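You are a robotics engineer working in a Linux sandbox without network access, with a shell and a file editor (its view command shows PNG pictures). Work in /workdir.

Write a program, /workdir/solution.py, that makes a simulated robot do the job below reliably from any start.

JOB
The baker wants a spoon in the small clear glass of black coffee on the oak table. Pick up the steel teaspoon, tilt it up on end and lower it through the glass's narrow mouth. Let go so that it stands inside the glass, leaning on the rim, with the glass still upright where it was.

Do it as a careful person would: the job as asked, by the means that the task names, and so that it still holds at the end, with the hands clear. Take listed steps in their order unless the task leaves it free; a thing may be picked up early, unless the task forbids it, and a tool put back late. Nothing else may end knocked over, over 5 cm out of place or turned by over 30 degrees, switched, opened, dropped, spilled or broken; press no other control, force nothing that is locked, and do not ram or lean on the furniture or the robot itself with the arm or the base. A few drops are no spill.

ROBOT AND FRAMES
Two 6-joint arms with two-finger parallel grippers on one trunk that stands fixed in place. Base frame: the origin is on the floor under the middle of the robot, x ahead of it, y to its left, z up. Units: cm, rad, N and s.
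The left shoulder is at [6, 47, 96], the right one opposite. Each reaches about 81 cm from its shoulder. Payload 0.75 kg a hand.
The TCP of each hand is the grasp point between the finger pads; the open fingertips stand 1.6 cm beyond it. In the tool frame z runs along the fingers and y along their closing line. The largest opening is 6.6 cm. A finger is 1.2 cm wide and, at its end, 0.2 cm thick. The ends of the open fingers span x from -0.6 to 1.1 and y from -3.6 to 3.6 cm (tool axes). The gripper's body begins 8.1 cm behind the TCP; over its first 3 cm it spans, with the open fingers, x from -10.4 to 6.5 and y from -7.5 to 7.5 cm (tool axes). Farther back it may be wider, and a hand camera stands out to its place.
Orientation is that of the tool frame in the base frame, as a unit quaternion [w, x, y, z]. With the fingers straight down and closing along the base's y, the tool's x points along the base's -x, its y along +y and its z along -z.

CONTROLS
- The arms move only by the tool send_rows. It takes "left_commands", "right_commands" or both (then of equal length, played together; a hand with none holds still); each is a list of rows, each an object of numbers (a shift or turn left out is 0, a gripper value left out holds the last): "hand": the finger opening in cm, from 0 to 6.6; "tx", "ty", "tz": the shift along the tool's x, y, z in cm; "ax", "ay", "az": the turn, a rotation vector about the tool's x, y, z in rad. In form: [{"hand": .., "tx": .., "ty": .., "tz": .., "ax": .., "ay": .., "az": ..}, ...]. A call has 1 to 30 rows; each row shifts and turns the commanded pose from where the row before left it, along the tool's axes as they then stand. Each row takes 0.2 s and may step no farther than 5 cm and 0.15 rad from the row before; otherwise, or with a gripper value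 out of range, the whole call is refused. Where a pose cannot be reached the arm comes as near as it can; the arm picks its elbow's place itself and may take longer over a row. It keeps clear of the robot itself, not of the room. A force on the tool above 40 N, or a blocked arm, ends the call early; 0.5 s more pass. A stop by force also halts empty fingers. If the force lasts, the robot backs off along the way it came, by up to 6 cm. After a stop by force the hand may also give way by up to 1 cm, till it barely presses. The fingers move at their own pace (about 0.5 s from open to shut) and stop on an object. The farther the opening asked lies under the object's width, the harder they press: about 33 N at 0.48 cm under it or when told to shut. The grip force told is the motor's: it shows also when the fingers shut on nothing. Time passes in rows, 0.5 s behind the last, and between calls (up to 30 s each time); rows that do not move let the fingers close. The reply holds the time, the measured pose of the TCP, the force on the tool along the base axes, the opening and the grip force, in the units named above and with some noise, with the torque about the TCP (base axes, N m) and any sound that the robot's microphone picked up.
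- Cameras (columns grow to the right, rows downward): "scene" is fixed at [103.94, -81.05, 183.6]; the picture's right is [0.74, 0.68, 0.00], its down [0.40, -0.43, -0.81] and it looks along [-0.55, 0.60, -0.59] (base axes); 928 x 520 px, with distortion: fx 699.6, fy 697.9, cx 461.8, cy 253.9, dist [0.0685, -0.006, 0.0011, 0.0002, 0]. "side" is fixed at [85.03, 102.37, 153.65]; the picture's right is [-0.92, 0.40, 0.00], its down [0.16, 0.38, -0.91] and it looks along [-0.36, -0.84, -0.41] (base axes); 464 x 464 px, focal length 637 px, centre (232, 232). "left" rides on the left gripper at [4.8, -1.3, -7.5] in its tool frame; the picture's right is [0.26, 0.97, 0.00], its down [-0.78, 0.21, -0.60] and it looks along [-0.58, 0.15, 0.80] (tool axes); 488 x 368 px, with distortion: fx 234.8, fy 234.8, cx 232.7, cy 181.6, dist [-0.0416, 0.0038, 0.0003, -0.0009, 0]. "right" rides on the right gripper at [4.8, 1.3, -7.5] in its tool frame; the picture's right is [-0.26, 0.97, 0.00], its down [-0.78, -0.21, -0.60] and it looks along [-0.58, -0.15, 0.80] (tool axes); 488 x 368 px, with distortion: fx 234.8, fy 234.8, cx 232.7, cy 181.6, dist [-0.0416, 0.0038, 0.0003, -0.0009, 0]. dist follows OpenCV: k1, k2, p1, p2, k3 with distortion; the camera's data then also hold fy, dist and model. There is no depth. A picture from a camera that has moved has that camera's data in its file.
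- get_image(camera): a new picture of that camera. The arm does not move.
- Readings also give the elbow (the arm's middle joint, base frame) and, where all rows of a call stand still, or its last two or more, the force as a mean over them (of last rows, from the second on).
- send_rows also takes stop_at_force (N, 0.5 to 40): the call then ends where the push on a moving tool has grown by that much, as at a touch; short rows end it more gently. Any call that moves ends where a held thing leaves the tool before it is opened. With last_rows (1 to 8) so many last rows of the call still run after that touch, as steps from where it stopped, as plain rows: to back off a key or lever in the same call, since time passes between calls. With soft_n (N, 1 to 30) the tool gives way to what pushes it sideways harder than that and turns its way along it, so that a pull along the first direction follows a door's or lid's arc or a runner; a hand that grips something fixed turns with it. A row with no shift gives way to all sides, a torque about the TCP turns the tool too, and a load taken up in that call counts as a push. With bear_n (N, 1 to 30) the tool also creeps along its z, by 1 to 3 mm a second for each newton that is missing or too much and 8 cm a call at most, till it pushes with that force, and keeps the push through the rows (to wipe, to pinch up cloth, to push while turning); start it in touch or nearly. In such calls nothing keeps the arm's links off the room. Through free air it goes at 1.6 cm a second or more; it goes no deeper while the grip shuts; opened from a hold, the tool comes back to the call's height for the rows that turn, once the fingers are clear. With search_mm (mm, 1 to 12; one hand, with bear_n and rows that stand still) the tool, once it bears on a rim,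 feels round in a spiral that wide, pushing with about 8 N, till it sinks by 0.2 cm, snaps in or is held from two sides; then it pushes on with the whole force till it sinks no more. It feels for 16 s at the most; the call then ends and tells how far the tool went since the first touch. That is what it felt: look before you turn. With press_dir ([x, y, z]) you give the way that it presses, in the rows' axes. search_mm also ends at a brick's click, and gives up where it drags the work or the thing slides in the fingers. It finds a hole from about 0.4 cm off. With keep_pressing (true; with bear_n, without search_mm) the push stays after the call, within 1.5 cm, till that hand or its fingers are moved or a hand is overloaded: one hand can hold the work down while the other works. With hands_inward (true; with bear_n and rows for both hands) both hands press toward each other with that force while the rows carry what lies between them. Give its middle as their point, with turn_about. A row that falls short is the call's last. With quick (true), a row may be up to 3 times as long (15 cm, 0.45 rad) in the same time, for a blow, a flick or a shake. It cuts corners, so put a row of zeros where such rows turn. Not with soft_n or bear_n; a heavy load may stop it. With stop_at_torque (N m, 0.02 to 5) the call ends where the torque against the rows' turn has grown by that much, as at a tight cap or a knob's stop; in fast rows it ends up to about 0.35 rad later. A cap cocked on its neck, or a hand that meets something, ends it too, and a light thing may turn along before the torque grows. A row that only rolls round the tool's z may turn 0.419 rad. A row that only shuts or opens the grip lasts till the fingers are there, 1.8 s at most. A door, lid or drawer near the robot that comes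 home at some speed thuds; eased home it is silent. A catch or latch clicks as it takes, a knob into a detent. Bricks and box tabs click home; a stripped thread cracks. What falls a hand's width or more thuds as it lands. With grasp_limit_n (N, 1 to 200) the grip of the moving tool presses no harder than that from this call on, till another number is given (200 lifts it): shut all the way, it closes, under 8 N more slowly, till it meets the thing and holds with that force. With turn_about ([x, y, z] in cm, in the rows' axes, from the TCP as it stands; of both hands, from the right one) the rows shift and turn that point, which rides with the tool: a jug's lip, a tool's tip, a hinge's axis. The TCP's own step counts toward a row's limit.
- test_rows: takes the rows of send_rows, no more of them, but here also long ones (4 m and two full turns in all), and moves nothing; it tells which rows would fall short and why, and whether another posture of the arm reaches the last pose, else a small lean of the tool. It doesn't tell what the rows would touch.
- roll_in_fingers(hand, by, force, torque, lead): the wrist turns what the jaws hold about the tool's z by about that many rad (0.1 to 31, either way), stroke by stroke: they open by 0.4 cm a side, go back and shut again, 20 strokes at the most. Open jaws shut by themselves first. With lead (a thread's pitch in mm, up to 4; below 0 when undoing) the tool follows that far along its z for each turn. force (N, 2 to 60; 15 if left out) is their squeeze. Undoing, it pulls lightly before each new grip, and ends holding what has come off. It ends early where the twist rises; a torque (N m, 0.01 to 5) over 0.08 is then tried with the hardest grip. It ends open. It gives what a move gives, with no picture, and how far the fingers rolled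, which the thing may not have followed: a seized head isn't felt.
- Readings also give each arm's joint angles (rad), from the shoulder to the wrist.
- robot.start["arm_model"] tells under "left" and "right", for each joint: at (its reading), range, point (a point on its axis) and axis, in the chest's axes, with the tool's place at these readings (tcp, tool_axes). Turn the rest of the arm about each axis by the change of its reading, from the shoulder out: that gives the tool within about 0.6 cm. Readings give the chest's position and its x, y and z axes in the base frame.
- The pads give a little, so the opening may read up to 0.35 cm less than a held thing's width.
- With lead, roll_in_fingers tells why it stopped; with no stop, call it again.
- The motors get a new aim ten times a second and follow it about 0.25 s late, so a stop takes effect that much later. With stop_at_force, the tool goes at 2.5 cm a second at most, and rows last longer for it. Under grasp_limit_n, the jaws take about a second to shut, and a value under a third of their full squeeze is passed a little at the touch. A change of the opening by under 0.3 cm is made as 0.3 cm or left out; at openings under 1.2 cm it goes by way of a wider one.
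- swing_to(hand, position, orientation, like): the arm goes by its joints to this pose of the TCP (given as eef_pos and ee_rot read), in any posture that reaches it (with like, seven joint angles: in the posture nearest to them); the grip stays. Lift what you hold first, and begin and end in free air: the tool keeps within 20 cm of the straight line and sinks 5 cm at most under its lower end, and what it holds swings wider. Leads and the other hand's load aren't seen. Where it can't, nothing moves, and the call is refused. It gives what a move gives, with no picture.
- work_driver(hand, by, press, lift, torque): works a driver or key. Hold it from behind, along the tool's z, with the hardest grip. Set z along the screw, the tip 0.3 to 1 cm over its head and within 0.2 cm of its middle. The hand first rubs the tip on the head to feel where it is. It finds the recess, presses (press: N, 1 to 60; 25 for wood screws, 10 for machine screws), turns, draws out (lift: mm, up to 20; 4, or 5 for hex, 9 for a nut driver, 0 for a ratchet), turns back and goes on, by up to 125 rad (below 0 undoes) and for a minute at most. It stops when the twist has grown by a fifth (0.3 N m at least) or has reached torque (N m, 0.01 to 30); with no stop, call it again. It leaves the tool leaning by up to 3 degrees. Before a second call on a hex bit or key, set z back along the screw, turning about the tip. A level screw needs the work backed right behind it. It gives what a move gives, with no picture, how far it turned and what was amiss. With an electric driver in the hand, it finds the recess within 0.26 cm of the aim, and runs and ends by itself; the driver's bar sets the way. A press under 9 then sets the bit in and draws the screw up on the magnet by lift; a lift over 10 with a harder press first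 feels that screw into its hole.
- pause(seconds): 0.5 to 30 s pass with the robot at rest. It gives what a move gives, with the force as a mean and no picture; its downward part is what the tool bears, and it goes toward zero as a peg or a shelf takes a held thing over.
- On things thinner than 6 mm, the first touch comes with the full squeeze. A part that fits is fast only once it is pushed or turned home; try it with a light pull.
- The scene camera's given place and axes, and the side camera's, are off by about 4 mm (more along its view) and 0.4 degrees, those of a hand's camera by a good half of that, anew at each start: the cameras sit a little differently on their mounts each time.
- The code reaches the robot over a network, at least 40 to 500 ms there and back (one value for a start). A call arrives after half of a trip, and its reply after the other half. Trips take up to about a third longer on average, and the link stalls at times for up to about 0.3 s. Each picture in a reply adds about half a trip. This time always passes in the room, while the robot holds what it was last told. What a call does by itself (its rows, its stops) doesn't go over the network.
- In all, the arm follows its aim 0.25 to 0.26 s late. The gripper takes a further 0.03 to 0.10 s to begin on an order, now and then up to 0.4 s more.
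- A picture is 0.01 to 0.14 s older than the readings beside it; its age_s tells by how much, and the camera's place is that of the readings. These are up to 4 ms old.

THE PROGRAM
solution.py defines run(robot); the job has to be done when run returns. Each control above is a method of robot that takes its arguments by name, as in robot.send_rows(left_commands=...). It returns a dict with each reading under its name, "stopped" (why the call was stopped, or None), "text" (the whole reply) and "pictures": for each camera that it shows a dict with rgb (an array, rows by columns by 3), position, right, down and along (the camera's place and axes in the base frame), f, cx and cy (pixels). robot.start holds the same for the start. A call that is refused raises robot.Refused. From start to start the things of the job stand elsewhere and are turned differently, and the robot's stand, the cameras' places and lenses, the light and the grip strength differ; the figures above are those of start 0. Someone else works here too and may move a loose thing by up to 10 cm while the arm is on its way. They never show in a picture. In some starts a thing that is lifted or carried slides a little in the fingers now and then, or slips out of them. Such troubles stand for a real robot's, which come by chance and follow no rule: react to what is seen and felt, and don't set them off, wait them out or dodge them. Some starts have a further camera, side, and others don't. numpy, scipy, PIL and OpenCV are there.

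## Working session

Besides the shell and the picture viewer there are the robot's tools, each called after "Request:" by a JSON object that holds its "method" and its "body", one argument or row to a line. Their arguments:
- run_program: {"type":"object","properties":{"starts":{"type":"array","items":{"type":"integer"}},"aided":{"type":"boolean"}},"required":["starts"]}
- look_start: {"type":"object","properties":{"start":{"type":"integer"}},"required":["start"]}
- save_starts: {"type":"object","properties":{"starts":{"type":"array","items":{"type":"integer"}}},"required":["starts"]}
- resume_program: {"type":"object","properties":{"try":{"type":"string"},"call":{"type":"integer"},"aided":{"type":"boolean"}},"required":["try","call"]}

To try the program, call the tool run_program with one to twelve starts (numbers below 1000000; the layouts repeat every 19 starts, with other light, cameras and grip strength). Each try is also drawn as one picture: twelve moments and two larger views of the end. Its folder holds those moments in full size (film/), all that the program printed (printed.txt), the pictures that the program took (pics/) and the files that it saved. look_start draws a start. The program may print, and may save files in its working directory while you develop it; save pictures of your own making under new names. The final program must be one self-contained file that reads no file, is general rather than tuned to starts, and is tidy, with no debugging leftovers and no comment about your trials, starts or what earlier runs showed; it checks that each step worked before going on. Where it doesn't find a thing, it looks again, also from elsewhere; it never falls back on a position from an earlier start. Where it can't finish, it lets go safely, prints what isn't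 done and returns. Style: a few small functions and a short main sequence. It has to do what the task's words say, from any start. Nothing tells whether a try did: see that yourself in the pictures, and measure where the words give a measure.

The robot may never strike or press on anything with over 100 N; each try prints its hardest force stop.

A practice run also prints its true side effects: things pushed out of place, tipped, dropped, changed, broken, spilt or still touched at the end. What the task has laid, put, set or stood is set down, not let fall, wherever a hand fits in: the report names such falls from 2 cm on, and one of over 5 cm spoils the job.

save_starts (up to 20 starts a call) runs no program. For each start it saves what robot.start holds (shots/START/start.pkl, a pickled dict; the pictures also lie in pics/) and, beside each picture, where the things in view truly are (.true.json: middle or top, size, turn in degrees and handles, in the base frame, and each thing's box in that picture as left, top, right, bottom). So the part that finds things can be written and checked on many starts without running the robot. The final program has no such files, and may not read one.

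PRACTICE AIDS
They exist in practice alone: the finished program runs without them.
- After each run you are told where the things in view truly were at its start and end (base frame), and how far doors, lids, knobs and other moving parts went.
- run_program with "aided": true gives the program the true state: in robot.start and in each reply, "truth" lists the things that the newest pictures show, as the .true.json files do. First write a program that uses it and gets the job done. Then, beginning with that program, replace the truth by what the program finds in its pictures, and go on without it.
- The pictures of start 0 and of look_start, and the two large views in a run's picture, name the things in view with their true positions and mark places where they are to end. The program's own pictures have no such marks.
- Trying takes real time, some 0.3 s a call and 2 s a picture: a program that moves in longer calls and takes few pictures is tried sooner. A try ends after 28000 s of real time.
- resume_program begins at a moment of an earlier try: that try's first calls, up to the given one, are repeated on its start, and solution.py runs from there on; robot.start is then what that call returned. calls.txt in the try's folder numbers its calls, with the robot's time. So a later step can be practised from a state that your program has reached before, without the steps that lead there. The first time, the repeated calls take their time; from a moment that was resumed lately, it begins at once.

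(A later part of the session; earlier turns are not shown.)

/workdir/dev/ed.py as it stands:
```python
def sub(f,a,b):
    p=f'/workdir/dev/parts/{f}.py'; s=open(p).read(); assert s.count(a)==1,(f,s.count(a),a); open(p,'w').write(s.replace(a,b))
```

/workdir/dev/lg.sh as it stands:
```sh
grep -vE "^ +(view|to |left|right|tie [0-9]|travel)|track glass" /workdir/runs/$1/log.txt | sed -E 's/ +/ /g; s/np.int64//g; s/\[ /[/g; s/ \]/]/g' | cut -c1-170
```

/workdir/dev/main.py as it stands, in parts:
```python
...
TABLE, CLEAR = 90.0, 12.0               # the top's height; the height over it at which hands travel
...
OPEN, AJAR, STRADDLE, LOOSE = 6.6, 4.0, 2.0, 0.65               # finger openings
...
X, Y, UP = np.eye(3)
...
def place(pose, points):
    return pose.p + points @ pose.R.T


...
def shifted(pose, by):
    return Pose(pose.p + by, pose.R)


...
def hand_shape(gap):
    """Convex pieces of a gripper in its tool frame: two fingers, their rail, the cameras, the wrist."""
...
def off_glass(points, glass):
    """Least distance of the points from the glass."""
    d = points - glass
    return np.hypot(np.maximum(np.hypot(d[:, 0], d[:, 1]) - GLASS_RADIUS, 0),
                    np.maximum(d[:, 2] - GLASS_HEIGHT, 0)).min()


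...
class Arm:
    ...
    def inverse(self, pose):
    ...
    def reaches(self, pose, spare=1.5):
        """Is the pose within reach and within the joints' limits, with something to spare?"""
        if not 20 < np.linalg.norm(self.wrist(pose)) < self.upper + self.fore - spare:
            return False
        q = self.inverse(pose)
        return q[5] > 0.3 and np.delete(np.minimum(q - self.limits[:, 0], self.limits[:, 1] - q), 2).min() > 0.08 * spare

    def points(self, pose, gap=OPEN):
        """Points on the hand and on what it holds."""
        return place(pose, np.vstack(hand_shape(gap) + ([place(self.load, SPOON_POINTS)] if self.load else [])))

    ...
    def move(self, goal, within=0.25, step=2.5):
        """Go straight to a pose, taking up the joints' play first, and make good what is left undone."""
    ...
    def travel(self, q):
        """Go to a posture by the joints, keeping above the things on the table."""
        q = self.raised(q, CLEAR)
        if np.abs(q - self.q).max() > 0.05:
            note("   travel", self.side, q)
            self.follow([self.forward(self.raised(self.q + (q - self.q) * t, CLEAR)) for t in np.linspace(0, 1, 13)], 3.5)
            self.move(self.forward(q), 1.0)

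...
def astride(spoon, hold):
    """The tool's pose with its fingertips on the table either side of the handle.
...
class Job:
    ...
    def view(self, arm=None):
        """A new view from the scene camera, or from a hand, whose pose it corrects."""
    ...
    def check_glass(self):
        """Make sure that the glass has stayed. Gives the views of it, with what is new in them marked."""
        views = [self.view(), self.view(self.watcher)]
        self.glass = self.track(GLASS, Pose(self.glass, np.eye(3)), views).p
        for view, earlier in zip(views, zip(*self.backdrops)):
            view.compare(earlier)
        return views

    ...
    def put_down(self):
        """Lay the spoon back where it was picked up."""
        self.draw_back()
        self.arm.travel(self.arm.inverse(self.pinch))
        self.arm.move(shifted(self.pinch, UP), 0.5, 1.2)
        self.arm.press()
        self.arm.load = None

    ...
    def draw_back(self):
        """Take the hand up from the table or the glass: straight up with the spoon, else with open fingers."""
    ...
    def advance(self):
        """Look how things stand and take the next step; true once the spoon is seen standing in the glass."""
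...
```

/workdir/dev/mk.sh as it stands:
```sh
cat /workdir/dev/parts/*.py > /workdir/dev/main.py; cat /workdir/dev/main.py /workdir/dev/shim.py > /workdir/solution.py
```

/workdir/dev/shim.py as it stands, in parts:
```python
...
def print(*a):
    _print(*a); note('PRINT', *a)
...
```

View /tmp/a.png

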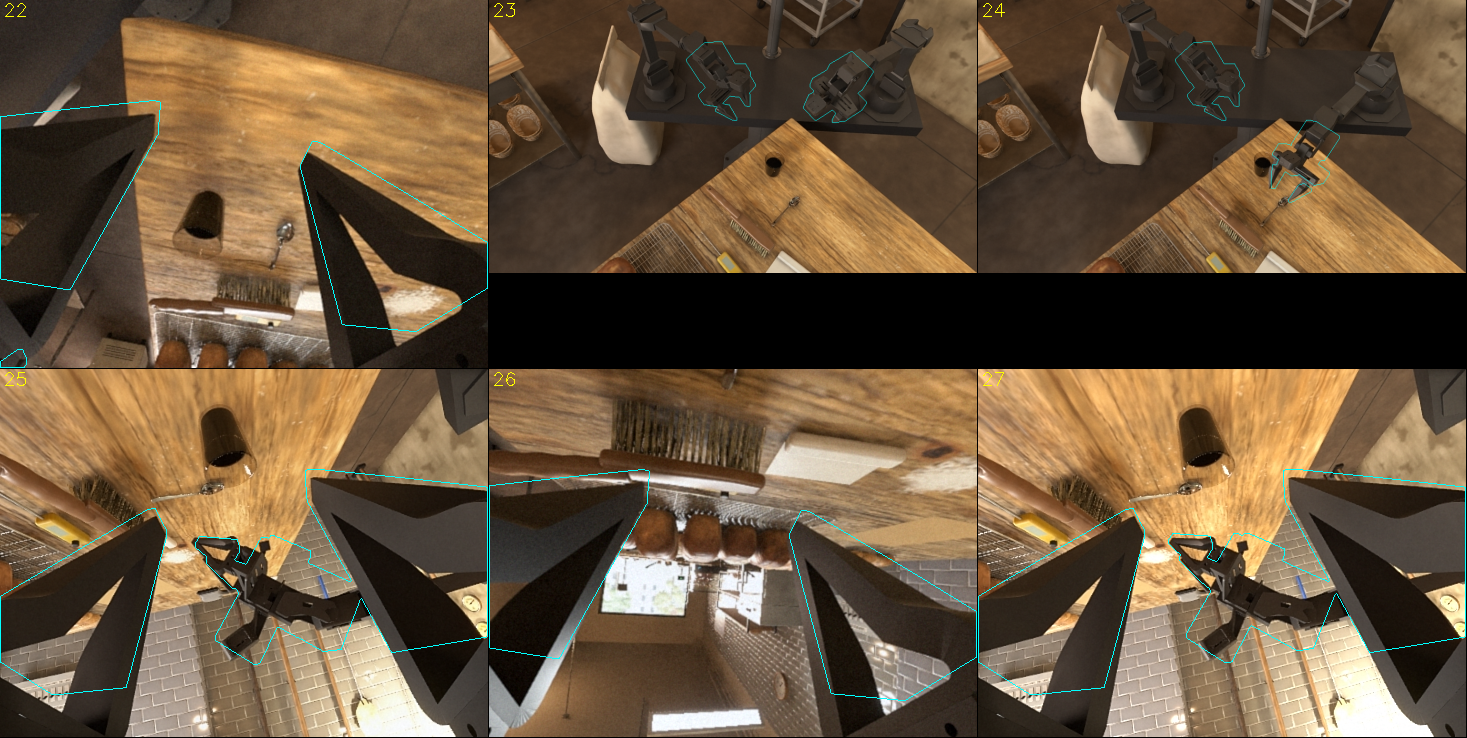

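```bash
cd /workdir; for r in 3 4 7 9 14 5 1; do echo == $r; awk '/^entry/{f=1} f' runs/009_start$r/log.txt | grep -vE "^ +(view|tie|travel)|track" | sed -E 's/ +/ /g; s/\[ /[/g; s/ \]/]/g' | head -22 | cut -c1-130; grep -m1 "TRUTH coffee" runs/009_start$r/log.txt; done
```

```text
== 3
entry [60.57 -1.23 99.64]
 to [60.57 -1.23 105.64]
 left 151.2 [60.45 -1.01 105.89] 0.64 [12.6, -13.0, 4.1] 
 to [60.57 -1.23 105.64]
 left 152.4 [60.47 -1.2 106.6] 0.64 [-18.6, 20.8, -3.2] 
 to [60.57 -1.23 105.64]
 left 153.6 [60.55 -1.08 105.56] 0.64 [-6.4, 5.2, 2.4] 
 to [60.57 -1.23 102.64]
 left 155.3 [60.54 -1.28 102.95] 0.64 [3.3, -4.3, 6.0] 
 to [60.57 -1.23 100.64]
 left 156.7 [60.31 -1.16 100.59] 0.64 [2.2, -3.4, 4.0] 
 to [60.57 -1.23 99.64]
 left 157.9 [60.61 -1.25 99.55] 0.64 [-12.6, 14.6, 3.9] 
 TRUTH teaspoon [61.6, -1.7, 97.3] 164.0 77 [90.2, 104.3]
 left 160.8 [60.57 -1.29 99.5] 4.03 [0.4, -1.2, -0.6] 
 left 162.3 [56.32 1.29 100.65] 4.03 [12.8, -14.3, -4.5] 
 to [55.39 2.24 110.62]
 left 164.2 [55.5 1.87 110.06] 4.03 [1.6, 0.5, -7.6] 
 left 165.9 [55.48 1.87 110.07] 6.59 [0.9, -2.7, 1.3] 
 TRUTH teaspoon [61.8, -0.8, 96.5] 178.0 61 [89.9, 103.0]
 TRUTH coffee glass [60.4, -0.9, 94.3] -68.0 0 [90.0, 98.5]
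find glass [60.53 -1.14 90.] 0.0 1.0 0.51 8
   TRUTH coffee glass [60.4, -1.1, 94.3] -77.0 0 [90.0, 98.5]
== 4
entry [56.53 -3.2 100.7]
 to [56.53 -3.2 106.7]
 left 73.3 [56.44 -3.24 107.68] 0.64 [14.8, -9.9, 3.6] 
 to [56.53 -3.2 106.7]
 left 74.5 [56.55 -3.11 106.54] 0.64 [7.7, -4.4, 4.6] 
 to [56.53 -3.2 103.7]
 left 76.2 [56.56 -3.27 103.94] 0.64 [4.1, -2.3, 4.9] 
 to [56.53 -3.2 101.7]
 left 77.4 [56.36 -3.2 101.94] 0.64 [4.5, -2.8, 4.6] 
 to [56.53 -3.2 100.7]
 left 78.5 [56.57 -3.27 100.47] 0.64 [-1.8, 3.1, 4.5] 
 TRUTH teaspoon [57.2, -5.0, 97.8] -135.0 91 [90.8, 104.8]
 left 80.1 [56.57 -3.26 100.42] 4.03 [0.3, -0.2, 0.9] 
 left 81.2 [54.76 1.88 100.61] 4.03 [18.4, -14.5, -3.4] 
 to [53.61 2.67 110.53]
 left 83.0 [53.48 2.88 110.24] 4.03 [12.5, -9.2, -3.3] 
 left 83.9 [53.46 2.9 110.23] 6.61 [10.1, -7.0, -4.6] 
 TRUTH teaspoon [58.1, -5.7, 96.5] 129.0 63 [89.8, 103.2]
 TRUTH coffee glass [57.1, -4.7, 94.3] -83.0 0 [90.0, 98.5]
find glass [57.09 -4.12 90.] 0.0 1.0 0.41 9
 left 91.2 [29.88 18.68 117.8] 6.61 [2.5, -1.8, -4.8] 
standing 129.17 0.44
   TRUTH coffee glass [56.9, -4.9, 94.3] -86.0 0 [90.0, 98.5]
== 7
entry [57.19 -0.23 100.4]
 to [57.19 -0.23 106.4]
 left 84.3 [56.93 -0.42 106.61] 0.67 [17.5, -23.7, 3.4] 
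 to [57.19 -0.23 106.4]
 left 85.7 [57.22 -0.16 106.57] 0.67 [6.1, -9.8, 2.3] 
 to [57.19 -0.23 103.4]
 left 87.3 [56.93 -0.09 104.2] 0.67 [2.9, -2.5, 5.6] 
 to [57.19 -0.23 103.4]
 left 88.5 [57.11 -0.23 103.51] 0.67 [-14.6, 14.3, -1.0] 
 to [57.19 -0.23 101.4]
 left 90.0 [57.16 -0.2 101.4] 0.67 [1.6, -1.7, 5.9] 
 to [57.19 -0.23 100.4]
 left 91.2 [57.22 -0.21 100.42] 0.67 [1.9, -3.3, 5.5] 
 TRUTH teaspoon [57.1, -0.2, 97.3] 167.0 81 [90.2, 104.3]
 left 92.9 [57.2 -0.31 100.29] 3.98 [2.4, -2.8, 5.0] 
 left 94.3 [52.47 1.09 101.73] 3.98 [15.0, -15.9, -1.1] 
 to [51.89 1.82 108.71]
 left 95.9 [51.94 1.84 108.02] 3.98 [0.5, -2.5, -6.5] 
 left 97.1 [52. 1.88 108.16] 6.57 [3.2, -6.3, -5.0] 
 TRUTH teaspoon [57.7, -0.3, 96.4] 168.0 61 [90.0, 102.9]
 TRUTH coffee glass [56.3, 0.1, 94.3] 44.0 0 [90.0, 98.5]
find glass [56.97 -0.63 90.] 0.0 1.0 0.46 8
   TRUTH coffee glass [56.4, -0.1, 94.3] 40.0 0 [90.0, 98.5]
== 9
entry [52.34 2.97 100.27]
 to [52.34 2.97 106.27]
 left 68.7 [52.38 3. 106.49] 0.61 [17.3, -10.6, 3.4] 
 to [52.34 2.97 103.27]
 left 70.3 [52.45 3. 104.] 0.61 [4.6, -1.8, 6.5] 
 to [52.34 2.97 103.27]
 left 71.6 [52.28 3.04 103.22] 0.61 [5.1, -1.3, 6.2] 
 to [52.34 2.97 101.27]
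 left 73.0 [52.39 2.79 101.41] 0.61 [5.3, -2.6, 6.1] 
 to [52.34 2.97 100.27]
 left 74.2 [52.37 3.04 100.35] 0.61 [4.2, -2.3, 5.8] 
 TRUTH teaspoon [53.9, 1.7, 98.1] 96.0 83 [91.1, 105.1]
 left 76.1 [52.42 3.06 100.22] 4.01 [4.2, -2.6, 5.7] 
 left 77.6 [51.55 8.12 101.44] 4.01 [19.1, -11.0, -1.8] 
 to [50.65 8.59 108.47]
 left 79.3 [50.25 8.72 108.34] 4.01 [13.9, -6.7, -1.2] 
 left 80.6 [50.25 8.69 108.47] 6.6 [15.3, -8.8, 0.8] 
 TRUTH teaspoon [53.9, 1.4, 96.4] 95.0 61 [90.0, 102.9]
 TRUTH coffee glass [53.9, 2.9, 94.3] 10.0 0 [90.0, 98.5]
find glass [53.12 3.03 90.] 0.0 1.0 0.42 10
 left 89.0 [23.94 12.63 116.62] 6.6 [-0.9, 0.8, -9.8] 
 to [24.75 13.92 117.62]
   TRUTH coffee glass [54.0, 2.8, 94.3] 12.0 0 [90.0, 98.5]
== 14
entry [55.47 -5.54 100.61]
 to [55.47 -5.54 106.61]
 left 123.9 [55.66 -5.28 107.64] 0.66 [3.4, -4.5, 5.1] 
 to [55.47 -5.54 106.61]
 left 125.3 [55.48 -5.42 106.78] 0.66 [1.3, 0.5, 4.8] 
 to [55.47 -5.54 103.61]
 left 127.1 [55.39 -5.52 103.61] 0.66 [1.7, -2.7, 4.7] 
 to [55.47 -5.54 101.61]
 left 128.7 [55.48 -5.45 101.65] 0.66 [0.3, -2.6, 5.7] 
 to [55.47 -5.54 100.61]
 left 130.1 [55.6 -5.41 100.68] 0.66 [-3.6, 7.0, 4.4] 
 TRUTH teaspoon [55.2, -5.7, 97.4] -109.0 91 [90.3, 104.4]
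 left 132.8 [55.61 -5.44 100.67] 3.96 [-3.6, 6.7, -0.9] 
 left 134.4 [50.46 -3.76 100.49] 3.96 [11.5, -18.3, -3.6] 
 to [49.73 -2.51 110.41]
 left 136.6 [49.33 -2.73 109.98] 3.96 [2.5, -0.6, -8.2] 
 left 138.0 [49.27 -2.73 110.09] 6.57 [2.7, -2.5, -6.2] 
 TRUTH teaspoon [56.4, -6.8, 96.5] 151.0 63 [89.8, 103.1]
 TRUTH coffee glass [55.2, -6.1, 94.3] -153.0 0 [90.0, 98.5]
find glass [56.48 -6.04 90.] 0.0 1.0 0.37 8
 left 147.5 [33.68 11.83 114.47] 6.57 [1.6, -3.8, -5.7] 
 left 149.5 [26.27 14.08 117.62] 6.57 [1.9, -5.1, -3.5] 
   TRUTH coffee glass [55.1, -6.0, 94.3] -153.0 0 [90.0, 98.5]
== 5
entry [53.75 -2.97 99.52]
 to [53.75 -2.97 105.52]
 left 73.6 [53.61 -3.22 105.81] 0.55 [15.2, -27.0, 1.1] 
 to [53.75 -2.97 105.52]
 left 74.8 [53.84 -2.95 105.26] 0.55 [15.9, -27.9, 0.4] 
 to [53.75 -2.97 102.52]
 left 76.7 [53.79 -3.1 103.49] 0.55 [1.9, -4.4, 5.0] 
 to [53.75 -2.97 102.52]
 left 78.0 [53.67 -3.11 102.42] 0.55 [4.9, -10.3, 2.6] 
 to [53.75 -2.97 100.52]
 left 79.5 [53.8 -3.1 100.43] 0.55 [1.3, -4.7, 5.1] 
 to [53.75 -2.97 99.52]
 left 80.8 [53.82 -2.98 99.6] 0.55 [1.0, -4.5, 5.8] 
 TRUTH teaspoon [54.9, -2.8, 98.0] 166.0 85 [91.0, 105.0]
 left 82.9 [53.89 -3.03 99.56] 3.91 [3.7, -7.9, 5.9] 
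 left 84.3 [48.62 -1.94 99.96] 3.96 [11.3, -20.0, -3.3] 
 to [47.99 -0.76 109.76]
 left 86.2 [47.74 -0.21 109.73] 3.96 [6.7, -15.1, -0.8] 
 left 87.5 [47.73 -0.19 109.72] 6.55 [5.3, -11.3, -3.9] 
 TRUTH teaspoon [55.6, -3.4, 96.4] 164.0 61 [89.9, 103.0]
 TRUTH coffee glass [54.2, -3.1, 94.3] 68.0 0 [90.0, 98.5]
find glass [54.42 -3.61 90.] 0.0 1.0 0.46 8
   TRUTH coffee glass [54.1, -3.0, 94.3] 67.0 0 [90.0, 98.5]
== 1
entry [59.15 -0.24 101.56]
 to [59.15 -0.24 107.56]
 left 124.5 [59.27 -0.52 106.88] 0.62 [26.2, -17.0, 0.6] 
 to [59.15 -0.24 107.56]
 left 125.5 [59.07 -0.22 107.47] 0.62 [23.7, -16.1, 0.3] 
 to [59.15 -0.24 104.56]
 left 127.2 [59.16 -0.52 105.41] 0.62 [3.8, -2.0, 5.1] 
 to [59.15 -0.24 104.56]
 left 128.2 [59.03 -0.38 104.65] 0.62 [2.4, -3.0, 3.3] 
 to [59.15 -0.24 102.56]
 left 129.3 [59.16 -0.32 102.42] 0.62 [4.1, -2.2, 4.8] 
 to [59.15 -0.24 101.56]
 left 130.3 [59.12 -0.31 101.53] 0.62 [4.1, -3.0, 5.0] 
 TRUTH teaspoon [58.3, -2.4, 97.7] 93.0 76 [90.7, 104.7]
 left 131.4 [59.18 -0.31 101.6] 4.02 [4.3, -2.2, 6.1] 
 left 132.6 [57.13 4.66 101.92] 4.02 [17.5, -12.5, -2.0] 
 to [56.12 5.28 109.75]
 left 134.2 [56.04 5.99 109.73] 4.02 [14.2, -10.5, -2.0] 
 left 135.1 [56.03 6. 109.75] 6.59 [11.0, -7.7, -4.6] 
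 TRUTH teaspoon [58.9, -2.1, 96.4] 97.0 61 [90.0, 102.9]
find glass [58.88 -0.45 90.] 0.0 1.0 0.45 12
 left 142.6 [29.89 19.37 116.32] 6.59 [0.5, -0.1, -8.9] 
   TRUTH coffee glass [58.8, -0.6, 94.3] -58.0 0 [90.0, 98.5]
```

```bash
cd /workdir; cat > /tmp/e.py <<'EOF'
import sys; sys.path.insert(0,'dev')
from ed import sub
sub('4_planning','''def fits(arm, pose, glass, spare=1.5):
    """Can the hand come down to this pose, clear of the glass and with its body clear of the table?"""
    return (arm.reaches(pose, spare) and arm.reaches(shifted(pose, 3 * UP), spare)
            and off_glass(arm.points(pose, STRADDLE), glass) > spare
            and place(pose, np.vstack(hand_shape(OPEN)[2:]))[:, 2].min() > TABLE + 2)
''','''def hover(pose, height):
    """So high up on the way in to a pose. The way runs along the fingers, but for its last centimetre."""
    return shifted(pose, min(height, 1) * UP + max(height - 1, 0) * pose.R[:, 2] / pose.R[2, 2])


def fits(arm, pose, glass, spare=1.5, heights=(0, 4, 8)):
    """Can the hand come down to this pose, clear of the glass and with its body clear of the table?"""
    return (all(arm.reaches(above, spare) and off_glass(arm.points(above, STRADDLE), glass) > spare
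                for above in (hover(pose, height) for height in heights))
            and place(pose, np.vstack(hand_shape(OPEN)[2:]))[:, 2].min() > TABLE + 2)
''')
sub('4_planning','if not fits(arm, path[-1], glass, 1.0) or','if not fits(arm, path[-1], glass, 1.0, [0]) or')
sub('5_job','arm.travel(arm.inverse(shifted(astride(self.spoon, hold), 3 * UP)))','arm.travel(arm.inverse(hover(astride(self.spoon, hold), CLEAR)))')
sub('5_job','arm.move(shifted(goal, height * UP), 0.15 + 0.1 * height)','arm.move(hover(goal, height), 0.15 + 0.1 * height)')
sub('5_job','arm.move(shifted(goal, 0.3 * UP), 0.4)','arm.move(hover(goal, 0.3), 0.4)')
sub('5_job','[:2]) < 0.7:','[:2]) < 1.0:')
sub('5_job','''        self.view()
        arm.load = None
''','''        self.check_glass()
        arm.load = None
''')
sub('5_job','''        return False


def run(robot):
    job = Job(robot)
    for _ in range(12):
        try:
            if job.advance():
                print("The spoon stands in the glass.")
                break
        except Setback as why:
            print("SETBACK", why)
    job.watcher.travel(job.watcher.home)
''','''        return False

    def leave(self):
        """Lay down the spoon if it is still held, and take both hands away."""
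        if self.arm.load:
            self.put_down()
        self.draw_back()
        for arm in (self.arm, self.watcher):
            arm.travel(arm.home)


def attempt(robot, step):
    """Take a step; where it does not work out, say why."""
    try:
        return step()
    except (Setback, robot.Refused) as why:
        print(f"Setback: {why}.")
        return False


def run(robot):
    job = Job(robot)
    done = any(attempt(robot, job.advance) for _ in range(16))
    attempt(robot, job.leave)
    print("The spoon stands in the glass." if done else "Not done: the spoon was not seen standing in the glass.")
''')
EOF
python /tmp/e.py; sh dev/mk.sh; cat dev/t4.py; time python dev/t4.py
```

```text
import pickle,sys,json,time,types,numpy as np,cv2
sys.path.insert(0,'/workdir')
from solution import *
for s in range(19):
    st=pickle.load(open(f'shots/{s}/start.pkl','rb'))
    T={t['name']:t for t in json.load(open(f'shots/{s}/pics/000_scene.true.json'))['things']}
    J=Job(types.SimpleNamespace(start=st)); t0=time.time()
    g=np.r_[T['coffee glass']['centre'][:2],90]; sp=Pose(np.r_[T['teaspoon']['centre'][:2],90],rot(T['teaspoon']['yaw']*DEG*UP))
    h=plan_pinch(J.arm,sp,g); out=f'{s} {sp.p[:2]} {T["teaspoon"]["yaw"]} g {g[:2]} watch {plan_view(J.watcher,g+10*UP,(36,30,24)) is not None} look {sum(plan_view(J.arm,x,(70,55,40)) is not None for x in g+circle(14,0,6))} '
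    if h: out+=f'pinch {tuple(map(float,h))}'
    else:
        try:
            h,path=plan_slide(J.arm,sp,g,J.chart); a=astride(sp,h); out+=f"slide {tuple(map(float,h))} by {(path[-1].p-a.p)[:2]} {turn(a.R,path[-1].R)/DEG}"
        except Setback as e: out+=str(e)
    print(out,f'{time.time()-t0:.1f}s')
0 [63.4 13.6] 57.0 g [48.9 -2.6] watch True look 6 slide (1.0, 15.0, -25.0, 0.0, -1.0) by [-1.66  1.59] [ 1.66 -5.01 63.05] 0.2s
1 [57.7 18.1] 70.0 g [58.8 -0.6] watch True look 5 slide (1.0, 0.0, -10.0, 0.0, 1.0) by [ 0.89 -1.3 ] [-2.76 -5.63 60.47] 0.1s
2 [63.3 13.9] 129.0 g [61.2  2.2] watch True look 5 slide (1.0, -20.0, -15.0, 0.0, 1.0) by [-5.3   5.59] [-27.07  -3.93  85.86] 1.0s
3 [58.1 23.5] 159.0 g [60.4 -1.1] watch True look 4 slide (1.0, -5.0, 0.0, 0.0, -1.0) by [0.99 0.08] [  5.24   3.02 119.91] 0.2s
4 [59.3 17.2] 23.0 g [56.9 -4.9] watch True look 5 pinch (-2.8, 22.0, 0.0, 0.0, 1.0) 0.0s
5 [53.2 30.2] -134.0 g [54.1 -3. ] watch True look 6 pinch (-2.8, 12.0, 0.0, 0.0, 1.0) 0.0s
6 [56.3 22.1] -30.0 g [49.4  1.7] watch True look 6 pinch (-2.8, 12.0, 0.0, 0.0, 1.0) 0.0s
7 [62.4 20.2] -59.0 g [56.4 -0.1] watch True look 6 pinch (-2.8, 17.0, 0.0, 0.0, 1.0) 0.0s
8 [57.6 12.7] 134.0 g [44.9  0.5] watch True look 6 slide (1.0, -15.0, 0.0, 0.0, 1.0) by [-1.6   5.68] [-11.77 -11.77  89.44] 0.9s
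9 [61.6 15.1] -31.0 g [54.   2.8] watch True look 6 pinch (-2.8, 17.0, 0.0, 0.0, 1.0) 0.0s
10 [55.7 19.7] 85.0 g [57.1  0.4] watch True look 6 slide (1.0, 0.0, -5.0, 0.0, 1.0) by [ 1.06 -1.02] [ 1.76 -8.26 60.16] 0.1s
11 [55.7 23.2] -37.0 g [57.5  4.2] watch True look 6 pinch (-2.8, 12.0, 0.0, 0.0, 1.0) 0.0s
12 [59.6 16.5] -146.0 g [49.9 -0.9] watch True look 6 slide (1.0, 0.0, 15.0, 0.0, 1.0) by [-0.47  1.69] [  0.9  -13.82 -61.28] 0.3s
13 [59.3 21. ] 161.0 g [49.4  6.5] watch True look 6 slide (1.0, -15.0, 5.0, 0.0, -1.0) by [-1.13 -0.62] [  -6.17   11.09 -120.05] 0.5s
14 [50.2  9.9] -141.0 g [55.1 -6. ] watch True look 5 slide (1.0, 0.0, 10.0, 0.0, 1.0) by [ 7.77 -3.44] [ -31.24  -11.4  -115.71] 0.2s
15 [62.8 20.2] -47.0 g [47.3  4.2] watch True look 6 pinch (-2.8, 17.0, 0.0, 0.0, 1.0) 0.0s
16 [47.6 20.2] -32.0 g [62.3  6.2] watch True look 6 pinch (-2.8, 12.0, 0.0, 0.0, 1.0) 0.0s
17 [59.  23.2] 110.0 g [56.5 -1.2] watch True look 5 slide (1.0, -5.0, -5.0, 0.0, 1.0) by [ 1.77 -1.1 ] [ 1.57 -9.42 90.12] 0.1s
18 [53.8 14.1] 51.0 g [61.9  7.3] watch True look 6 slide (1.0, 0.0, -10.0, 0.0, -1.0) by [0.37 1.62] [ 9.77 -2.62 29.92] 0.1s
real	0m7.668s
user	0m7.535s
sys	0m0.288s
```

Request:
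{"method": "run_program", "body": {
  "starts": [8,0,2,10,11,12,13,15,17,18],
  "aided": true
}}

```text
start 8: the program ran to its end; ended at 129 s after 90 calls; force stops 0; side effects: none; picture: runs/010_start8/film.png
truly, at the start (base frame, cm): teaspoon middle [57.6, 12.7, 90.7], turned 134.0 degrees; coffee glass middle [44.9, 0.5, 94.3], turned 106.0 degrees
truly, at the end (base frame, cm): teaspoon middle [44.7, -0.9, 96.4], turned 88.0 degrees; coffee glass middle [44.9, 0.5, 94.3], turned 106.0 degrees
truly, parts that move: probe thermometer button slides from 0 (shut) to 4 (open) mm: -0 at the start, -0 to -0 on the way, -0 at the end
The spoon stands in the glass.

start 0: the program ran to its end; ended at 344 s after 239 calls; force stops 0; side effects: none; picture: runs/010_start0/film.png
truly, at the start (base frame, cm): teaspoon middle [63.4, 13.6, 90.7], turned 57.0 degrees; coffee glass middle [48.9, -2.6, 94.3], turned 52.0 degrees
truly, at the end (base frame, cm): teaspoon middle [49.1, -4.0, 96.4], turned 100.0 degrees; coffee glass middle [48.8, -2.5, 94.3], turned 53.0 degrees
truly, parts that move: probe thermometer button slides from 0 (shut) to 4 (open) mm: -0 at the start, -0 to -0 on the way, -0 at the end
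Setback: the spoon slipped out of the fingers.
Setback: the spoon slipped out of the fingers.
Setback: the spoon slipped out of the fingers.
Setback: the spoon slipped out of the fingers.
Setback: the spoon slipped out of the fingers.
The spoon stands in the glass.

start 2: the program ran to its end; ended at 226 s after 173 calls; force stops 0; side effects: none; picture: runs/010_start2/film.png
truly, at the start (base frame, cm): teaspoon middle [63.3, 13.9, 90.7], turned 129.0 degrees; coffee glass middle [61.2, 2.2, 94.3], turned -87.0 degrees
truly, at the end (base frame, cm): teaspoon middle [61.0, 0.1, 97.1], turned 79.0 degrees; coffee glass middle [61.1, 2.2, 94.3], turned -90.0 degrees
truly, parts that move: probe thermometer button slides from 0 (shut) to 4 (open) mm: -0 at the start, -0 to -0 on the way, -0 at the end
Setback: the hand cannot come down on the spoon as planned.
Setback: the spoon slipped out of the fingers.
Setback: the spoon slipped out of the fingers.
The spoon stands in the glass.

start 10: the program ran to its end; ended at 162 s after 112 calls; force stops 0; side effects: none; picture: runs/010_start10/film.png
truly, at the start (base frame, cm): teaspoon middle [55.7, 19.7, 90.7], turned 85.0 degrees; coffee glass middle [57.1, 0.4, 94.3], turned -124.0 degrees
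truly, at the end (base frame, cm): teaspoon middle [58.6, 0.0, 96.5], turned 156.0 degrees; coffee glass middle [57.1, 0.3, 94.3], turned -122.0 degrees
truly, parts that move: probe thermometer button slides from 0 (shut) to 4 (open) mm: -0 at the start, -0 to -0 on the way, -0 at the end
The spoon stands in the glass.

start 11: the program ran to its end; ended at 103 s after 62 calls; force stops 0; side effects: none; picture: runs/010_start11/film.png
truly, at the start (base frame, cm): teaspoon middle [55.7, 23.2, 90.7], turned -37.0 degrees; coffee glass middle [57.5, 4.2, 94.3], turned -107.0 degrees
truly, at the end (base frame, cm): teaspoon middle [58.1, 3.0, 96.4], turned 107.0 degrees; coffee glass middle [57.6, 4.3, 94.3], turned -104.0 degrees
truly, parts that move: probe thermometer button slides from 0 (shut) to 4 (open) mm: -0 at the start, -0 to -0 on the way, -0 at the end
The spoon stands in the glass.

start 12: the program ran to its end; ended at 213 s after 129 calls; force stops 0; side effects: none; picture: runs/010_start12/film.png
truly, at the start (base frame, cm): teaspoon middle [59.6, 16.5, 90.7], turned -146.0 degrees; coffee glass middle [49.9, -0.9, 94.3], turned 15.0 degrees
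truly, at the end (base frame, cm): teaspoon middle [50.7, -2.2, 96.5], turned 143.0 degrees; coffee glass middle [49.6, -1.2, 94.3], turned 8.0 degrees
truly, parts that move: probe thermometer button slides from 0 (shut) to 4 (open) mm: -0 at the start, -0 to -0 on the way, -0 at the end
Setback: the spoon slipped out of the fingers.
The spoon stands in the glass.

start 13: the program ran to its end; ended at 267 s after 171 calls; force stops 0; side effects: none; picture: runs/010_start13/film.png
truly, at the start (base frame, cm): teaspoon middle [59.3, 21.0, 90.7], turned 161.0 degrees; coffee glass middle [49.4, 6.5, 94.3], turned 128.0 degrees
truly, at the end (base frame, cm): teaspoon middle [50.1, 5.3, 96.5], turned 135.0 degrees; coffee glass middle [49.1, 6.3, 94.3], turned 123.0 degrees
truly, parts that move: probe thermometer button slides from 0 (shut) to 4 (open) mm: -0 at the start, -0 to -0 on the way, -0 at the end
Setback: the spoon slipped out of the fingers.
Setback: the spoon is not where it was.
Setback: the spoon slipped out of the fingers.
The spoon stands in the glass.

start 15: the program ran to its end; ended at 103 s after 66 calls; force stops 0; side effects: none; picture: runs/010_start15/film.png
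truly, at the start (base frame, cm): teaspoon middle [62.8, 20.2, 90.7], turned -47.0 degrees; coffee glass middle [47.3, 4.2, 94.3], turned 159.0 degrees
truly, at the end (base frame, cm): teaspoon middle [48.7, 3.7, 96.4], turned 169.0 degrees; coffee glass middle [47.3, 4.2, 94.3], turned 160.0 degrees
truly, parts that move: probe thermometer button slides from 0 (shut) to 4 (open) mm: -0 at the start, -0 to -0 on the way, -0 at the end
The spoon stands in the glass.

start 17: the program ran to its end; ended at 157 s after 109 calls; force stops 0; side effects: none; picture: runs/010_start17/film.png
truly, at the start (base frame, cm): teaspoon middle [59.0, 23.2, 90.7], turned 110.0 degrees; coffee glass middle [56.5, -1.2, 94.3], turned -131.0 degrees
truly, at the end (base frame, cm): teaspoon middle [56.9, -1.3, 96.5], turned 99.0 degrees; coffee glass middle [56.4, 0.1, 94.3], turned -152.0 degrees
truly, parts that move: probe thermometer button slides from 0 (shut) to 4 (open) mm: -0 at the start, -0 to -0 on the way, -0 at the end
The spoon stands in the glass.

start 18: the program ran to its end; ended at 167 s after 107 calls; force stops 0; side effects: none; picture: runs/010_start18/film.png
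truly, at the start (base frame, cm): teaspoon middle [53.8, 14.1, 90.7], turned 51.0 degrees; coffee glass middle [61.9, 7.3, 94.3], turned 111.0 degrees
truly, at the end (base frame, cm): teaspoon middle [62.5, 6.0, 96.4], turned 113.0 degrees; coffee glass middle [61.9, 7.3, 94.3], turned 112.0 degrees
truly, parts that move: probe thermometer button slides from 0 (shut) to 4 (open) mm: -0 at the start, -0 to -0 on the way, -0 at the end
Setback: the spoon slipped out of the fingers.
The spoon stands in the glass.
```

```bash
cd /workdir; sh dev/lg.sh 010_start0; for r in 0 2 12 13 18; do echo == $r; grep -B7 "slipped" runs/010_start$r/log.txt | grep -vE "^ +(view|tie)|track" | sed -E 's/ +/ /g; s/\[ /[/g; s/ \]/]/g' | cut -c1-200; done
```

```text
 TRUTH teaspoon [63.4, 13.6, 90.7] 57.0 0 [90.0, 91.4]
 TRUTH coffee glass [48.9, -2.6, 94.3] 52.0 0 [90.0, 98.5]
 tie failed 25 0
find glass [48.76 -2. 90.] 0.0 1.0 0.49 6
find spoon [63.35 14.2 90.] 56.97 1.0 0.45 20
slide to [61.81 16.17 91.94] [4.94 -5.75 62.89]
straddle [1. 15. -25. 0. 1.]
 track spoon [-0.05 0.1 0.] [0. 0. -0.18] 0.46
 track spoon [0.11 0.29 0.] [0. 0. 1.32] 0.47
down [0.36 -0.15 0.45] [0.95 -0.65 0.08]
 TRUTH teaspoon [61.2, 15.2, 90.7] 5.0 18 [89.6, 91.9]
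find glass [48.74 -2.01 90.] 0.0 1.0 0.49 11
find spoon [61.26 15.86 90.] 2.97 1.0 0.44 22
straddle [-2.8 22. 0. 0. 1.]
 track spoon [-0.29 -0.03 0.] [0. 0. -0.43] 0.43
 track spoon [0.3 -0. 0.] [0. 0. 0.59] 0.47
down [0.02 0.07 0.08] [0.16 -0.58 0.44]
pinched 0.62
PRINT Setback: the spoon slipped out of the fingers.
 TRUTH teaspoon [60.4, 15.6, 90.7] 14.0 13 [89.7, 91.8]
find glass [48.75 -2.04 90.] 0.0 1.0 0.49 9
find spoon [60.38 16.28 90.] 15.23 1.0 0.37 18
straddle [-2.8 22. 0. 0. 1.]
 track spoon [-0.07 -0.07 0.] [0. 0. 0.45] 0.45
 track spoon [0.25 0.11 0.] [0. 0. 0.58] 0.41
down [0.06 0.01 -0.1] [0.23 -0.65 -0.07]
pinched 0.62
PRINT Setback: the spoon slipped out of the fingers.
 TRUTH teaspoon [58.6, 15.7, 90.7] 8.0 13 [89.7, 91.8]
find glass [48.74 -2.04 90.] 0.0 1.0 0.48 13
find spoon [58.55 16.42 90.] 10.08 1.0 0.37 20
straddle [-2.8 17. 0. 0. 1.]
 track spoon [0.08 -0.09 0.] [0. 0. -0.58] 0.46
 track spoon [0.15 0.09 0.] [0. 0. 1.3] 0.49
down [0.07 0.08 -0.06] [0.31 -0.86 -0.06]
pinched 0.62
PRINT Setback: the spoon slipped out of the fingers.
 TRUTH teaspoon [57.4, 14.7, 90.7] 8.0 18 [89.6, 91.9]
find glass [48.74 -2.01 90.] 0.0 1.0 0.48 11
find spoon [57.49 15.43 90.] 6.2 1.0 0.39 22
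straddle [-2.8 17. 0. 0. 1.]
 track spoon [-0.16 -0.15 0.] [0. 0. -0.83] 0.5
 track spoon [0.21 0.07 0.] [0. 0. 0.53] 0.46
down [-0.16 -0.02 -0.01] [0.33 -0.11 -0.09]
pinched 0.62
PRINT Setback: the spoon slipped out of the fingers.
 TRUTH teaspoon [56.8, 14.8, 90.7] 9.0 0 [90.0, 91.4]
find glass [48.74 -2.02 90.] 0.0 1.0 0.49 11
find spoon [56.82 15.49 90.] 8.28 1.0 0.4 22
straddle [-2.8 12. 0. 0. 1.]
 track spoon [-0.25 -0.03 0.] [0. 0. 0.24] 0.56
 track spoon [0.29 -0.01 0.] [0. 0. 0.01] 0.63
down [0.15 0.04 0.25] [-0.15 -0.2 0.42]
pinched 0.65
PRINT Setback: the spoon slipped out of the fingers.
 TRUTH teaspoon [56.2, 14.5, 90.7] 8.0 5 [89.9, 91.5]
find glass [48.74 -2.02 90.] 0.0 1.0 0.49 10
find spoon [56.21 15.15 90.] 7.49 1.0 0.39 18
straddle [-2.8 12. 0. 0. 1.]
 track spoon [-0.34 -0.03 0.] [0. 0. 0.41] 0.49
 track spoon [0.35 0.08 0.] [0. 0. 0.1] 0.58
down [-0.02 -0.03 0.12] [0.41 -0.88 -0.2]
pinched 0.65
 TRUTH teaspoon [56.3, 14.7, 104.4] 9.0 11 [102.5, 106.4]
 TRUTH teaspoon [56.3, 14.7, 104.5] 9.0 11 [102.5, 106.4]
find glass [48.76 -2.02 90.] 0.0 1.0 0.49 12
 TRUTH teaspoon [56.2, 14.7, 104.5] 9.0 11 [102.5, 106.4]
 TRUTH teaspoon [47.4, -2.5, 114.8] 106.0 79 [107.7, 121.8]
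 TRUTH teaspoon [47.4, -2.5, 114.7] 107.0 79 [107.7, 121.8]
 TRUTH teaspoon [47.4, -2.5, 114.8] 107.0 79 [107.7, 121.8]
 TRUTH teaspoon [48.5, -3.0, 109.0] 125.0 80 [101.9, 116.1]
 TRUTH teaspoon [48.5, -3.0, 109.0] 126.0 80 [101.9, 116.1]
load 0.55 tip [47.39 -1.1 102.32] by [-0.18 -0.17 0.26] [1.25 -0.34 1.86]
 TRUTH teaspoon [49.7, -3.5, 108.7] 126.0 80 [101.6, 115.8]
 TRUTH teaspoon [49.8, -3.5, 108.7] 126.0 80 [101.6, 115.8]
load 0.56 tip [48.7 -1.52 101.98] by [0.02 -0.08 0.4] [-3.1 -0.55 1.]
 TRUTH teaspoon [49.6, -3.6, 107.8] 124.0 81 [100.7, 114.9]
load 0.54 tip [48.57 -1.66 101.15] by [-0.22 -0.1 0.34] [0.57 -0.65 1.97]
entry [49.94 -2.07 100.15]
 TRUTH teaspoon [50.0, -3.5, 97.3] 122.0 80 [90.2, 104.4]
 TRUTH coffee glass [48.9, -2.6, 94.3] 53.0 0 [90.0, 98.5]
 TRUTH teaspoon [49.1, -4.0, 96.4] 100.0 61 [89.9, 102.9]
 TRUTH coffee glass [48.8, -2.5, 94.3] 53.0 0 [90.0, 98.5]
find glass [48.72 -1.89 90.] 0.0 1.0 0.51 9
standing 99.27 0.3
PRINT The spoon stands in the glass.
== 0
 left 73.7 [58.34 15.75 92.16] 2.01 [1.4, -2.0, 5.2] 
 left 75.4 [58.37 15.73 91.98] 2.01 [-5.3, 2.0, 7.5] 
down [0.02 0.07 0.08] [0.16 -0.58 0.44]
 left 76.7 [58.48 15.89 91.98] 0.62 [3.0, -2.6, 8.7] 
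pinched 0.62
 to [58.15 16.13 104.55]
 left 79.2 [58.69 15.52 101.42] 0.0 [-3.3, 2.6, -1.3] stopped in row 7 (left hand): the held thing left the tool; the commanded pose is now the measured one
PRINT Setback: the spoon slipped out of the fingers.
--
 left 111.9 [57.87 15.49 92.12] 1.98 [19.9, -16.0, 2.4] 
 left 113.6 [57.81 15.52 91.8] 2.01 [19.1, -16.5, 8.4] 
down [0.06 0.01 -0.1] [0.23 -0.65 -0.07]
 left 114.7 [57.86 15.59 91.8] 0.62 [19.6, -15.5, 8.4] 
pinched 0.62
 to [57.53 15.84 104.23]
 left 117.1 [57.95 15.26 102.37] 0.0 [-10.6, 9.2, -5.6] stopped in row 6 (left hand): the held thing left the tool; the commanded pose is now the measured one
PRINT Setback: the spoon slipped out of the fingers.
--
 left 149.8 [56.13 15.98 92.14] 2.01 [19.6, -14.0, 2.3] 
 left 151.4 [56.11 15.99 91.8] 2.01 [17.5, -13.9, 8.8] 
down [0.07 0.08 -0.06] [0.31 -0.86 -0.06]
 left 152.5 [56.14 16.03 91.81] 0.62 [7.3, -6.7, 3.4] 
pinched 0.62
 to [55.8 16.28 104.34]
 left 155.1 [56.2 15.66 101.35] 0.0 [2.0, -0.6, 1.2] stopped in row 7 (left hand): the held thing left the tool; the commanded pose is now the measured one
PRINT Setback: the spoon slipped out of the fingers.
--
 left 188.8 [54.65 15.05 92.47] 2.01 [16.7, -12.8, 2.2] 
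 left 190.4 [54.6 15.04 91.84] 2.05 [15.1, -12.3, 8.7] 
down [-0.16 -0.02 -0.01] [0.33 -0.11 -0.09]
 left 191.5 [54.63 15.03 91.86] 0.62 [-2.4, 3.8, 0.5] 
pinched 0.62
 to [54.29 15.29 104.39]
 left 193.9 [54.61 14.75 100.45] 0.0 [-7.8, 5.7, -3.7] stopped in row 6 (left hand): the held thing left the tool; the commanded pose is now the measured one
PRINT Setback: the spoon slipped out of the fingers.
--
 left 230.8 [54.38 15.1 92.04] 2.01 [-2.1, 0.0, 5.2] 
 left 232.5 [54.39 15.1 92.04] 1.98 [-19.0, 13.5, -0.7] 
down [0.15 0.04 0.25] [-0.15 -0.2 0.42]
 left 233.6 [54.36 15.16 92.04] 0.65 [-21.9, 17.0, 0.1] 
pinched 0.65
 to [54.01 15.42 104.63]
 left 235.9 [54.53 15.03 100.79] 0.0 [2.5, -1.3, 0.4] stopped in row 6 (left hand): the held thing left the tool; the commanded pose is now the measured one
PRINT Setback: the spoon slipped out of the fingers.
== 2
 left 97.7 [54.36 15.72 92.21] 1.99 [14.8, -13.4, 3.4] 
 left 99.3 [54.4 15.69 91.72] 2.06 [14.1, -15.3, 10.3] 
down [-0.03 -0.16 -0.14] [0.12 -0.12 -0.14]
 left 100.3 [54.41 15.71 91.73] 0.67 [9.6, -10.0, 7.0] 
pinched 0.67
 to [54.05 16.03 103.95]
 left 102.5 [53.27 15.39 100.93] 0.0 [4.3, -1.6, 1.6] stopped in row 6 (left hand): the held thing left the tool; the commanded pose is now the measured one
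PRINT Setback: the spoon slipped out of the fingers.
--
 left 133.2 [53.8 14.91 91.94] 1.96 [19.4, -19.6, 2.3] 
 left 134.8 [53.84 14.9 91.75] 2.06 [13.7, -15.8, 10.1] 
down [0.01 0.04 -0.1] [0.77 -0.07 -0.45]
 left 135.8 [53.96 14.9 91.76] 0.69 [15.5, -16.2, 9.1] 
pinched 0.69
 to [53.6 15.22 103.95]
 left 138.0 [53.29 15.16 100.85] 0.0 [4.6, -3.2, 2.2] stopped in row 6 (left hand): the held thing left the tool; the commanded pose is now the measured one
PRINT Setback: the spoon slipped out of the fingers.
== 12
 left 86.8 [56.3 20.6 92.44] 2.0 [25.6, -10.1, 4.2] 
 left 88.6 [56.31 20.61 92.45] 2.03 [19.9, -8.0, 9.5] 
down [-0.01 0.09 0.6] [-0.93 -0.35 0.18]
 left 89.9 [56.29 20.6 92.45] 0.64 [5.3, -1.7, 2.8] 
pinched 0.64
 to [55.97 20.74 104.72]
 left 92.5 [56.29 20.13 102.66] 0.0 [5.3, -2.9, 2.8] stopped in row 6 (left hand): the held thing left the tool; the commanded pose is now the measured one
PRINT Setback: the spoon slipped out of the fingers.
== 13
 left 83.5 [57.04 23.98 92.24] 2.0 [4.4, -1.3, 5.0] 
 left 85.2 [57.13 24. 91.78] 2.1 [15.4, -4.2, 17.4] 
down [0.15 0.02 -0.01] [-0.37 -0.36 0.]
 left 86.3 [57.08 23.98 91.79] 0.65 [-10.9, 3.9, 7.6] 
pinched 0.65
 to [56.69 24.12 104.]
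 left 88.7 [57. 24.13 101.44] 0.0 [11.6, -3.9, 5.3] stopped in row 6 (left hand): the held thing left the tool; the commanded pose is now the measured one
PRINT Setback: the spoon slipped out of the fingers.
--
 left 150.9 [49.06 21.59 91.98] 1.98 [2.5, -1.0, 5.6] 
 left 152.6 [49.06 21.58 91.7] 2.0 [7.3, -2.0, 13.7] 
down [-0.06 -0.14 -0.1] [-0.14 0.34 0.25]
 left 153.8 [48.94 21.39 91.69] 0.62 [4.0, -1.4, 11.7] 
pinched 0.62
 to [48.49 21.6 104.17]
 left 156.0 [48.67 21.63 100.78] 0.0 [5.7, -3.5, 4.2] stopped in row 5 (left hand): the held thing left the tool; the commanded pose is now the measured one
PRINT Setback: the spoon slipped out of the fingers.
== 18
 left 71.8 [50.61 14.11 92.1] 1.98 [4.7, -5.2, 7.0] 
 left 73.5 [50.63 14.06 91.97] 1.92 [1.5, -2.1, 8.1] 
down [-0.02 -0.08 0.17] [0.13 -0.06 -0.19]
 left 74.6 [50.63 14.06 91.98] 0.62 [3.7, -3.9, 8.1] 
pinched 0.62
 to [50.32 14.32 104.25]
 left 77.1 [50.4 14.56 103.14] 0.0 [4.3, -3.6, 2.5] stopped in row 6 (left hand): the held thing left the tool; the commanded pose is now the measured one
PRINT Setback: the spoon slipped out of the fingers.
```

```bash
cd /workdir; sed -n 45,62p runs/010_start0/calls.txt | cut -c1-220; ls runs/010_start0 runs/010_start0/film; grep -h "grasp_force\|pinched" runs/00[89]*/log.txt runs/010*/log.txt | tr '\n' ' '
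```

```text
45 69.7 s get_image
46 71.3 s send_rows
47 72.6 s send_rows
48 73.7 s send_rows
49 75.4 s send_rows
50 76.7 s send_rows
51 79.2 s send_rows
52 80.3 s send_rows
53 81.6 s send_rows
54 82.7 s send_rows
55 84.0 s send_rows
56 84.1 s get_image
57 85.8 s get_image
58 89.9 s send_rows
59 91.0 s send_rows
60 91.2 s get_image
61 92.3 s get_image
62 97.8 s send_rows
runs/010_start0:
calls.txt
data.pkl
film
film.png
log.txt
pics
printed.txt
solution.py

runs/010_start0/film:
00_0s.png
01_25s.png
02_51s.png
03_74s.png
04_99s.png
05_130s.png
06_181s.png
07_237s.png
08_276s.png
09_293s.png
10_320s.png
11_344s.png
pinched 0.66 pinched 0.62 pinched 0.66 pinched 0.67 pinched 0.64 pinched 0.65 pinched 0.67 pinched 0.64 pinched 0.62 pinched 0.62 pinched 0.62 pinched 0.62 pinched 0.65 pinched 0.65 pinched 0.65 pinched 0.65 pinched 0.64 pinched 0.64 pinched 0.65 pinched 0.62 pinched 0.68 pinched 0.66 pinched 0.65 pinched 0.62 pinched 0.65 pinched 0.67 pinched 0.69 pinched 0.67 pinched 0.62 
```

```bash
cd /workdir; cp dev/main.py /tmp/main_keep.py; cat > solution.py <<'EOF'
import numpy as np
from scipy.spatial.transform import Rotation
from PIL import Image
def run(robot):
    r=robot.start
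    R=Rotation.from_quat(r['left_ee_rot'],scalar_first=True).as_matrix()
    up=R[2]
    print(r['left_eef_pos'],r['left_finger_gap'],r['left_grasp_force'])
    for i in range(12):
        r=robot.send_rows(left_commands=[dict(tx=up[0]*1.0,ty=up[1]*1.0,tz=up[2]*1.0)])
        p=robot.get_image(camera='left')
        t=[t for t in p['truth'] if t['name']=='teaspoon']
        print(i,r['time_s'],r['left_eef_pos'],r['left_finger_gap'],r['left_grasp_force'],r['stopped'],[(x['centre'],x['yaw'],x['tilt'],x['foot_top_z']) for x in t])
        Image.fromarray(p['pictures']['left']['rgb']).save(f'l{i:02d}.png')
EOF
```

```text
(no output)
```

Request:
{"method": "resume_program", "body": {
  "try": "010_start0",
  "call": 50,
  "aided": true
}}

```text
start 0: the program ran to its end; ended at 93 s after 24 calls; force stops 0; side effects: none; picture: runs/011_start0/film.png
truly, at the start (base frame, cm): teaspoon middle [63.4, 13.6, 90.7], turned 57.0 degrees; coffee glass middle [48.9, -2.6, 94.3], turned 52.0 degrees
truly, at the end (base frame, cm): teaspoon middle [57.0, 15.4, 90.7], turned 17.0 degrees; coffee glass middle [48.9, -2.6, 94.3], turned 52.0 degrees; white dough scraper middle [80.4, 5.8, 90.8], turned 55.0 degrees; flour brush middle [64.4, -10.6, 93.9], turned 50.0 degrees; probe thermometer button middle [81.3, -9.2, 92.5], slid to -0.0 (shut 0.0, open 0.4); probe thermometer middle [75.8, -14.7, 91.0], turned 45.0 degrees
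truly, parts that move: probe thermometer button slides from 0 (shut) to 4 (open) mm: -0 at the start, -0 to -0 on the way, -0 at the end
[58.85, 15.68, 91.71] 0.62 33.0
0 77.6 [58.72, 15.69, 92.12] 0.62 32.9 None [([61.2, 15.5, 91.2], 5.0, 19, [89.9, 92.4])]
1 78.8 [58.68, 15.72, 92.72] 0.62 33.2 None [([61.1, 15.6, 91.7], 5.0, 19, [90.4, 93.0])]
2 80.1 [58.7, 15.74, 93.57] 0.62 32.7 None [([61.1, 15.6, 92.6], 5.0, 19, [91.2, 93.9])]
3 81.3 [58.69, 15.74, 94.47] 0.78 0.3 None [([60.9, 15.9, 92.3], 12.0, 102, [89.9, 94.7])]
4 82.5 [58.65, 15.78, 95.45] 0.12 32.8 None [([60.9, 15.8, 93.3], 11.0, 97, [90.8, 95.7])]
5 83.8 [58.67, 15.75, 96.58] 0.12 33.1 None [([60.9, 15.8, 94.4], 12.0, 97, [91.9, 96.9])]
6 85.0 [58.78, 15.68, 98.07] 0.12 33.6 None [([61.0, 15.7, 95.9], 12.0, 97, [93.4, 98.3])]
7 87.0 [58.79, 15.66, 99.2] 0.0 24.6 stopped in row 1 (left hand): the held thing left the tool; the commanded pose is now the measured one [([57.0, 15.4, 90.7], 17.0, 13, [89.7, 91.8])]
8 88.4 [58.84, 15.66, 100.91] 0.0 24.3 None [([57.0, 15.4, 90.7], 17.0, 13, [89.7, 91.8])]
9 89.9 [58.65, 15.78, 102.19] 0.0 24.3 None [([57.0, 15.4, 90.7], 17.0, 13, [89.7, 91.8])]
10 91.1 [58.61, 15.78, 101.82] 0.0 24.8 None [([57.0, 15.4, 90.7], 17.0, 13, [89.7, 91.8])]
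11 92.3 [58.49, 15.85, 102.08] 0.0 24.2 None [([57.0, 15.4, 90.7], 17.0, 13, [89.7, 91.8])]
```

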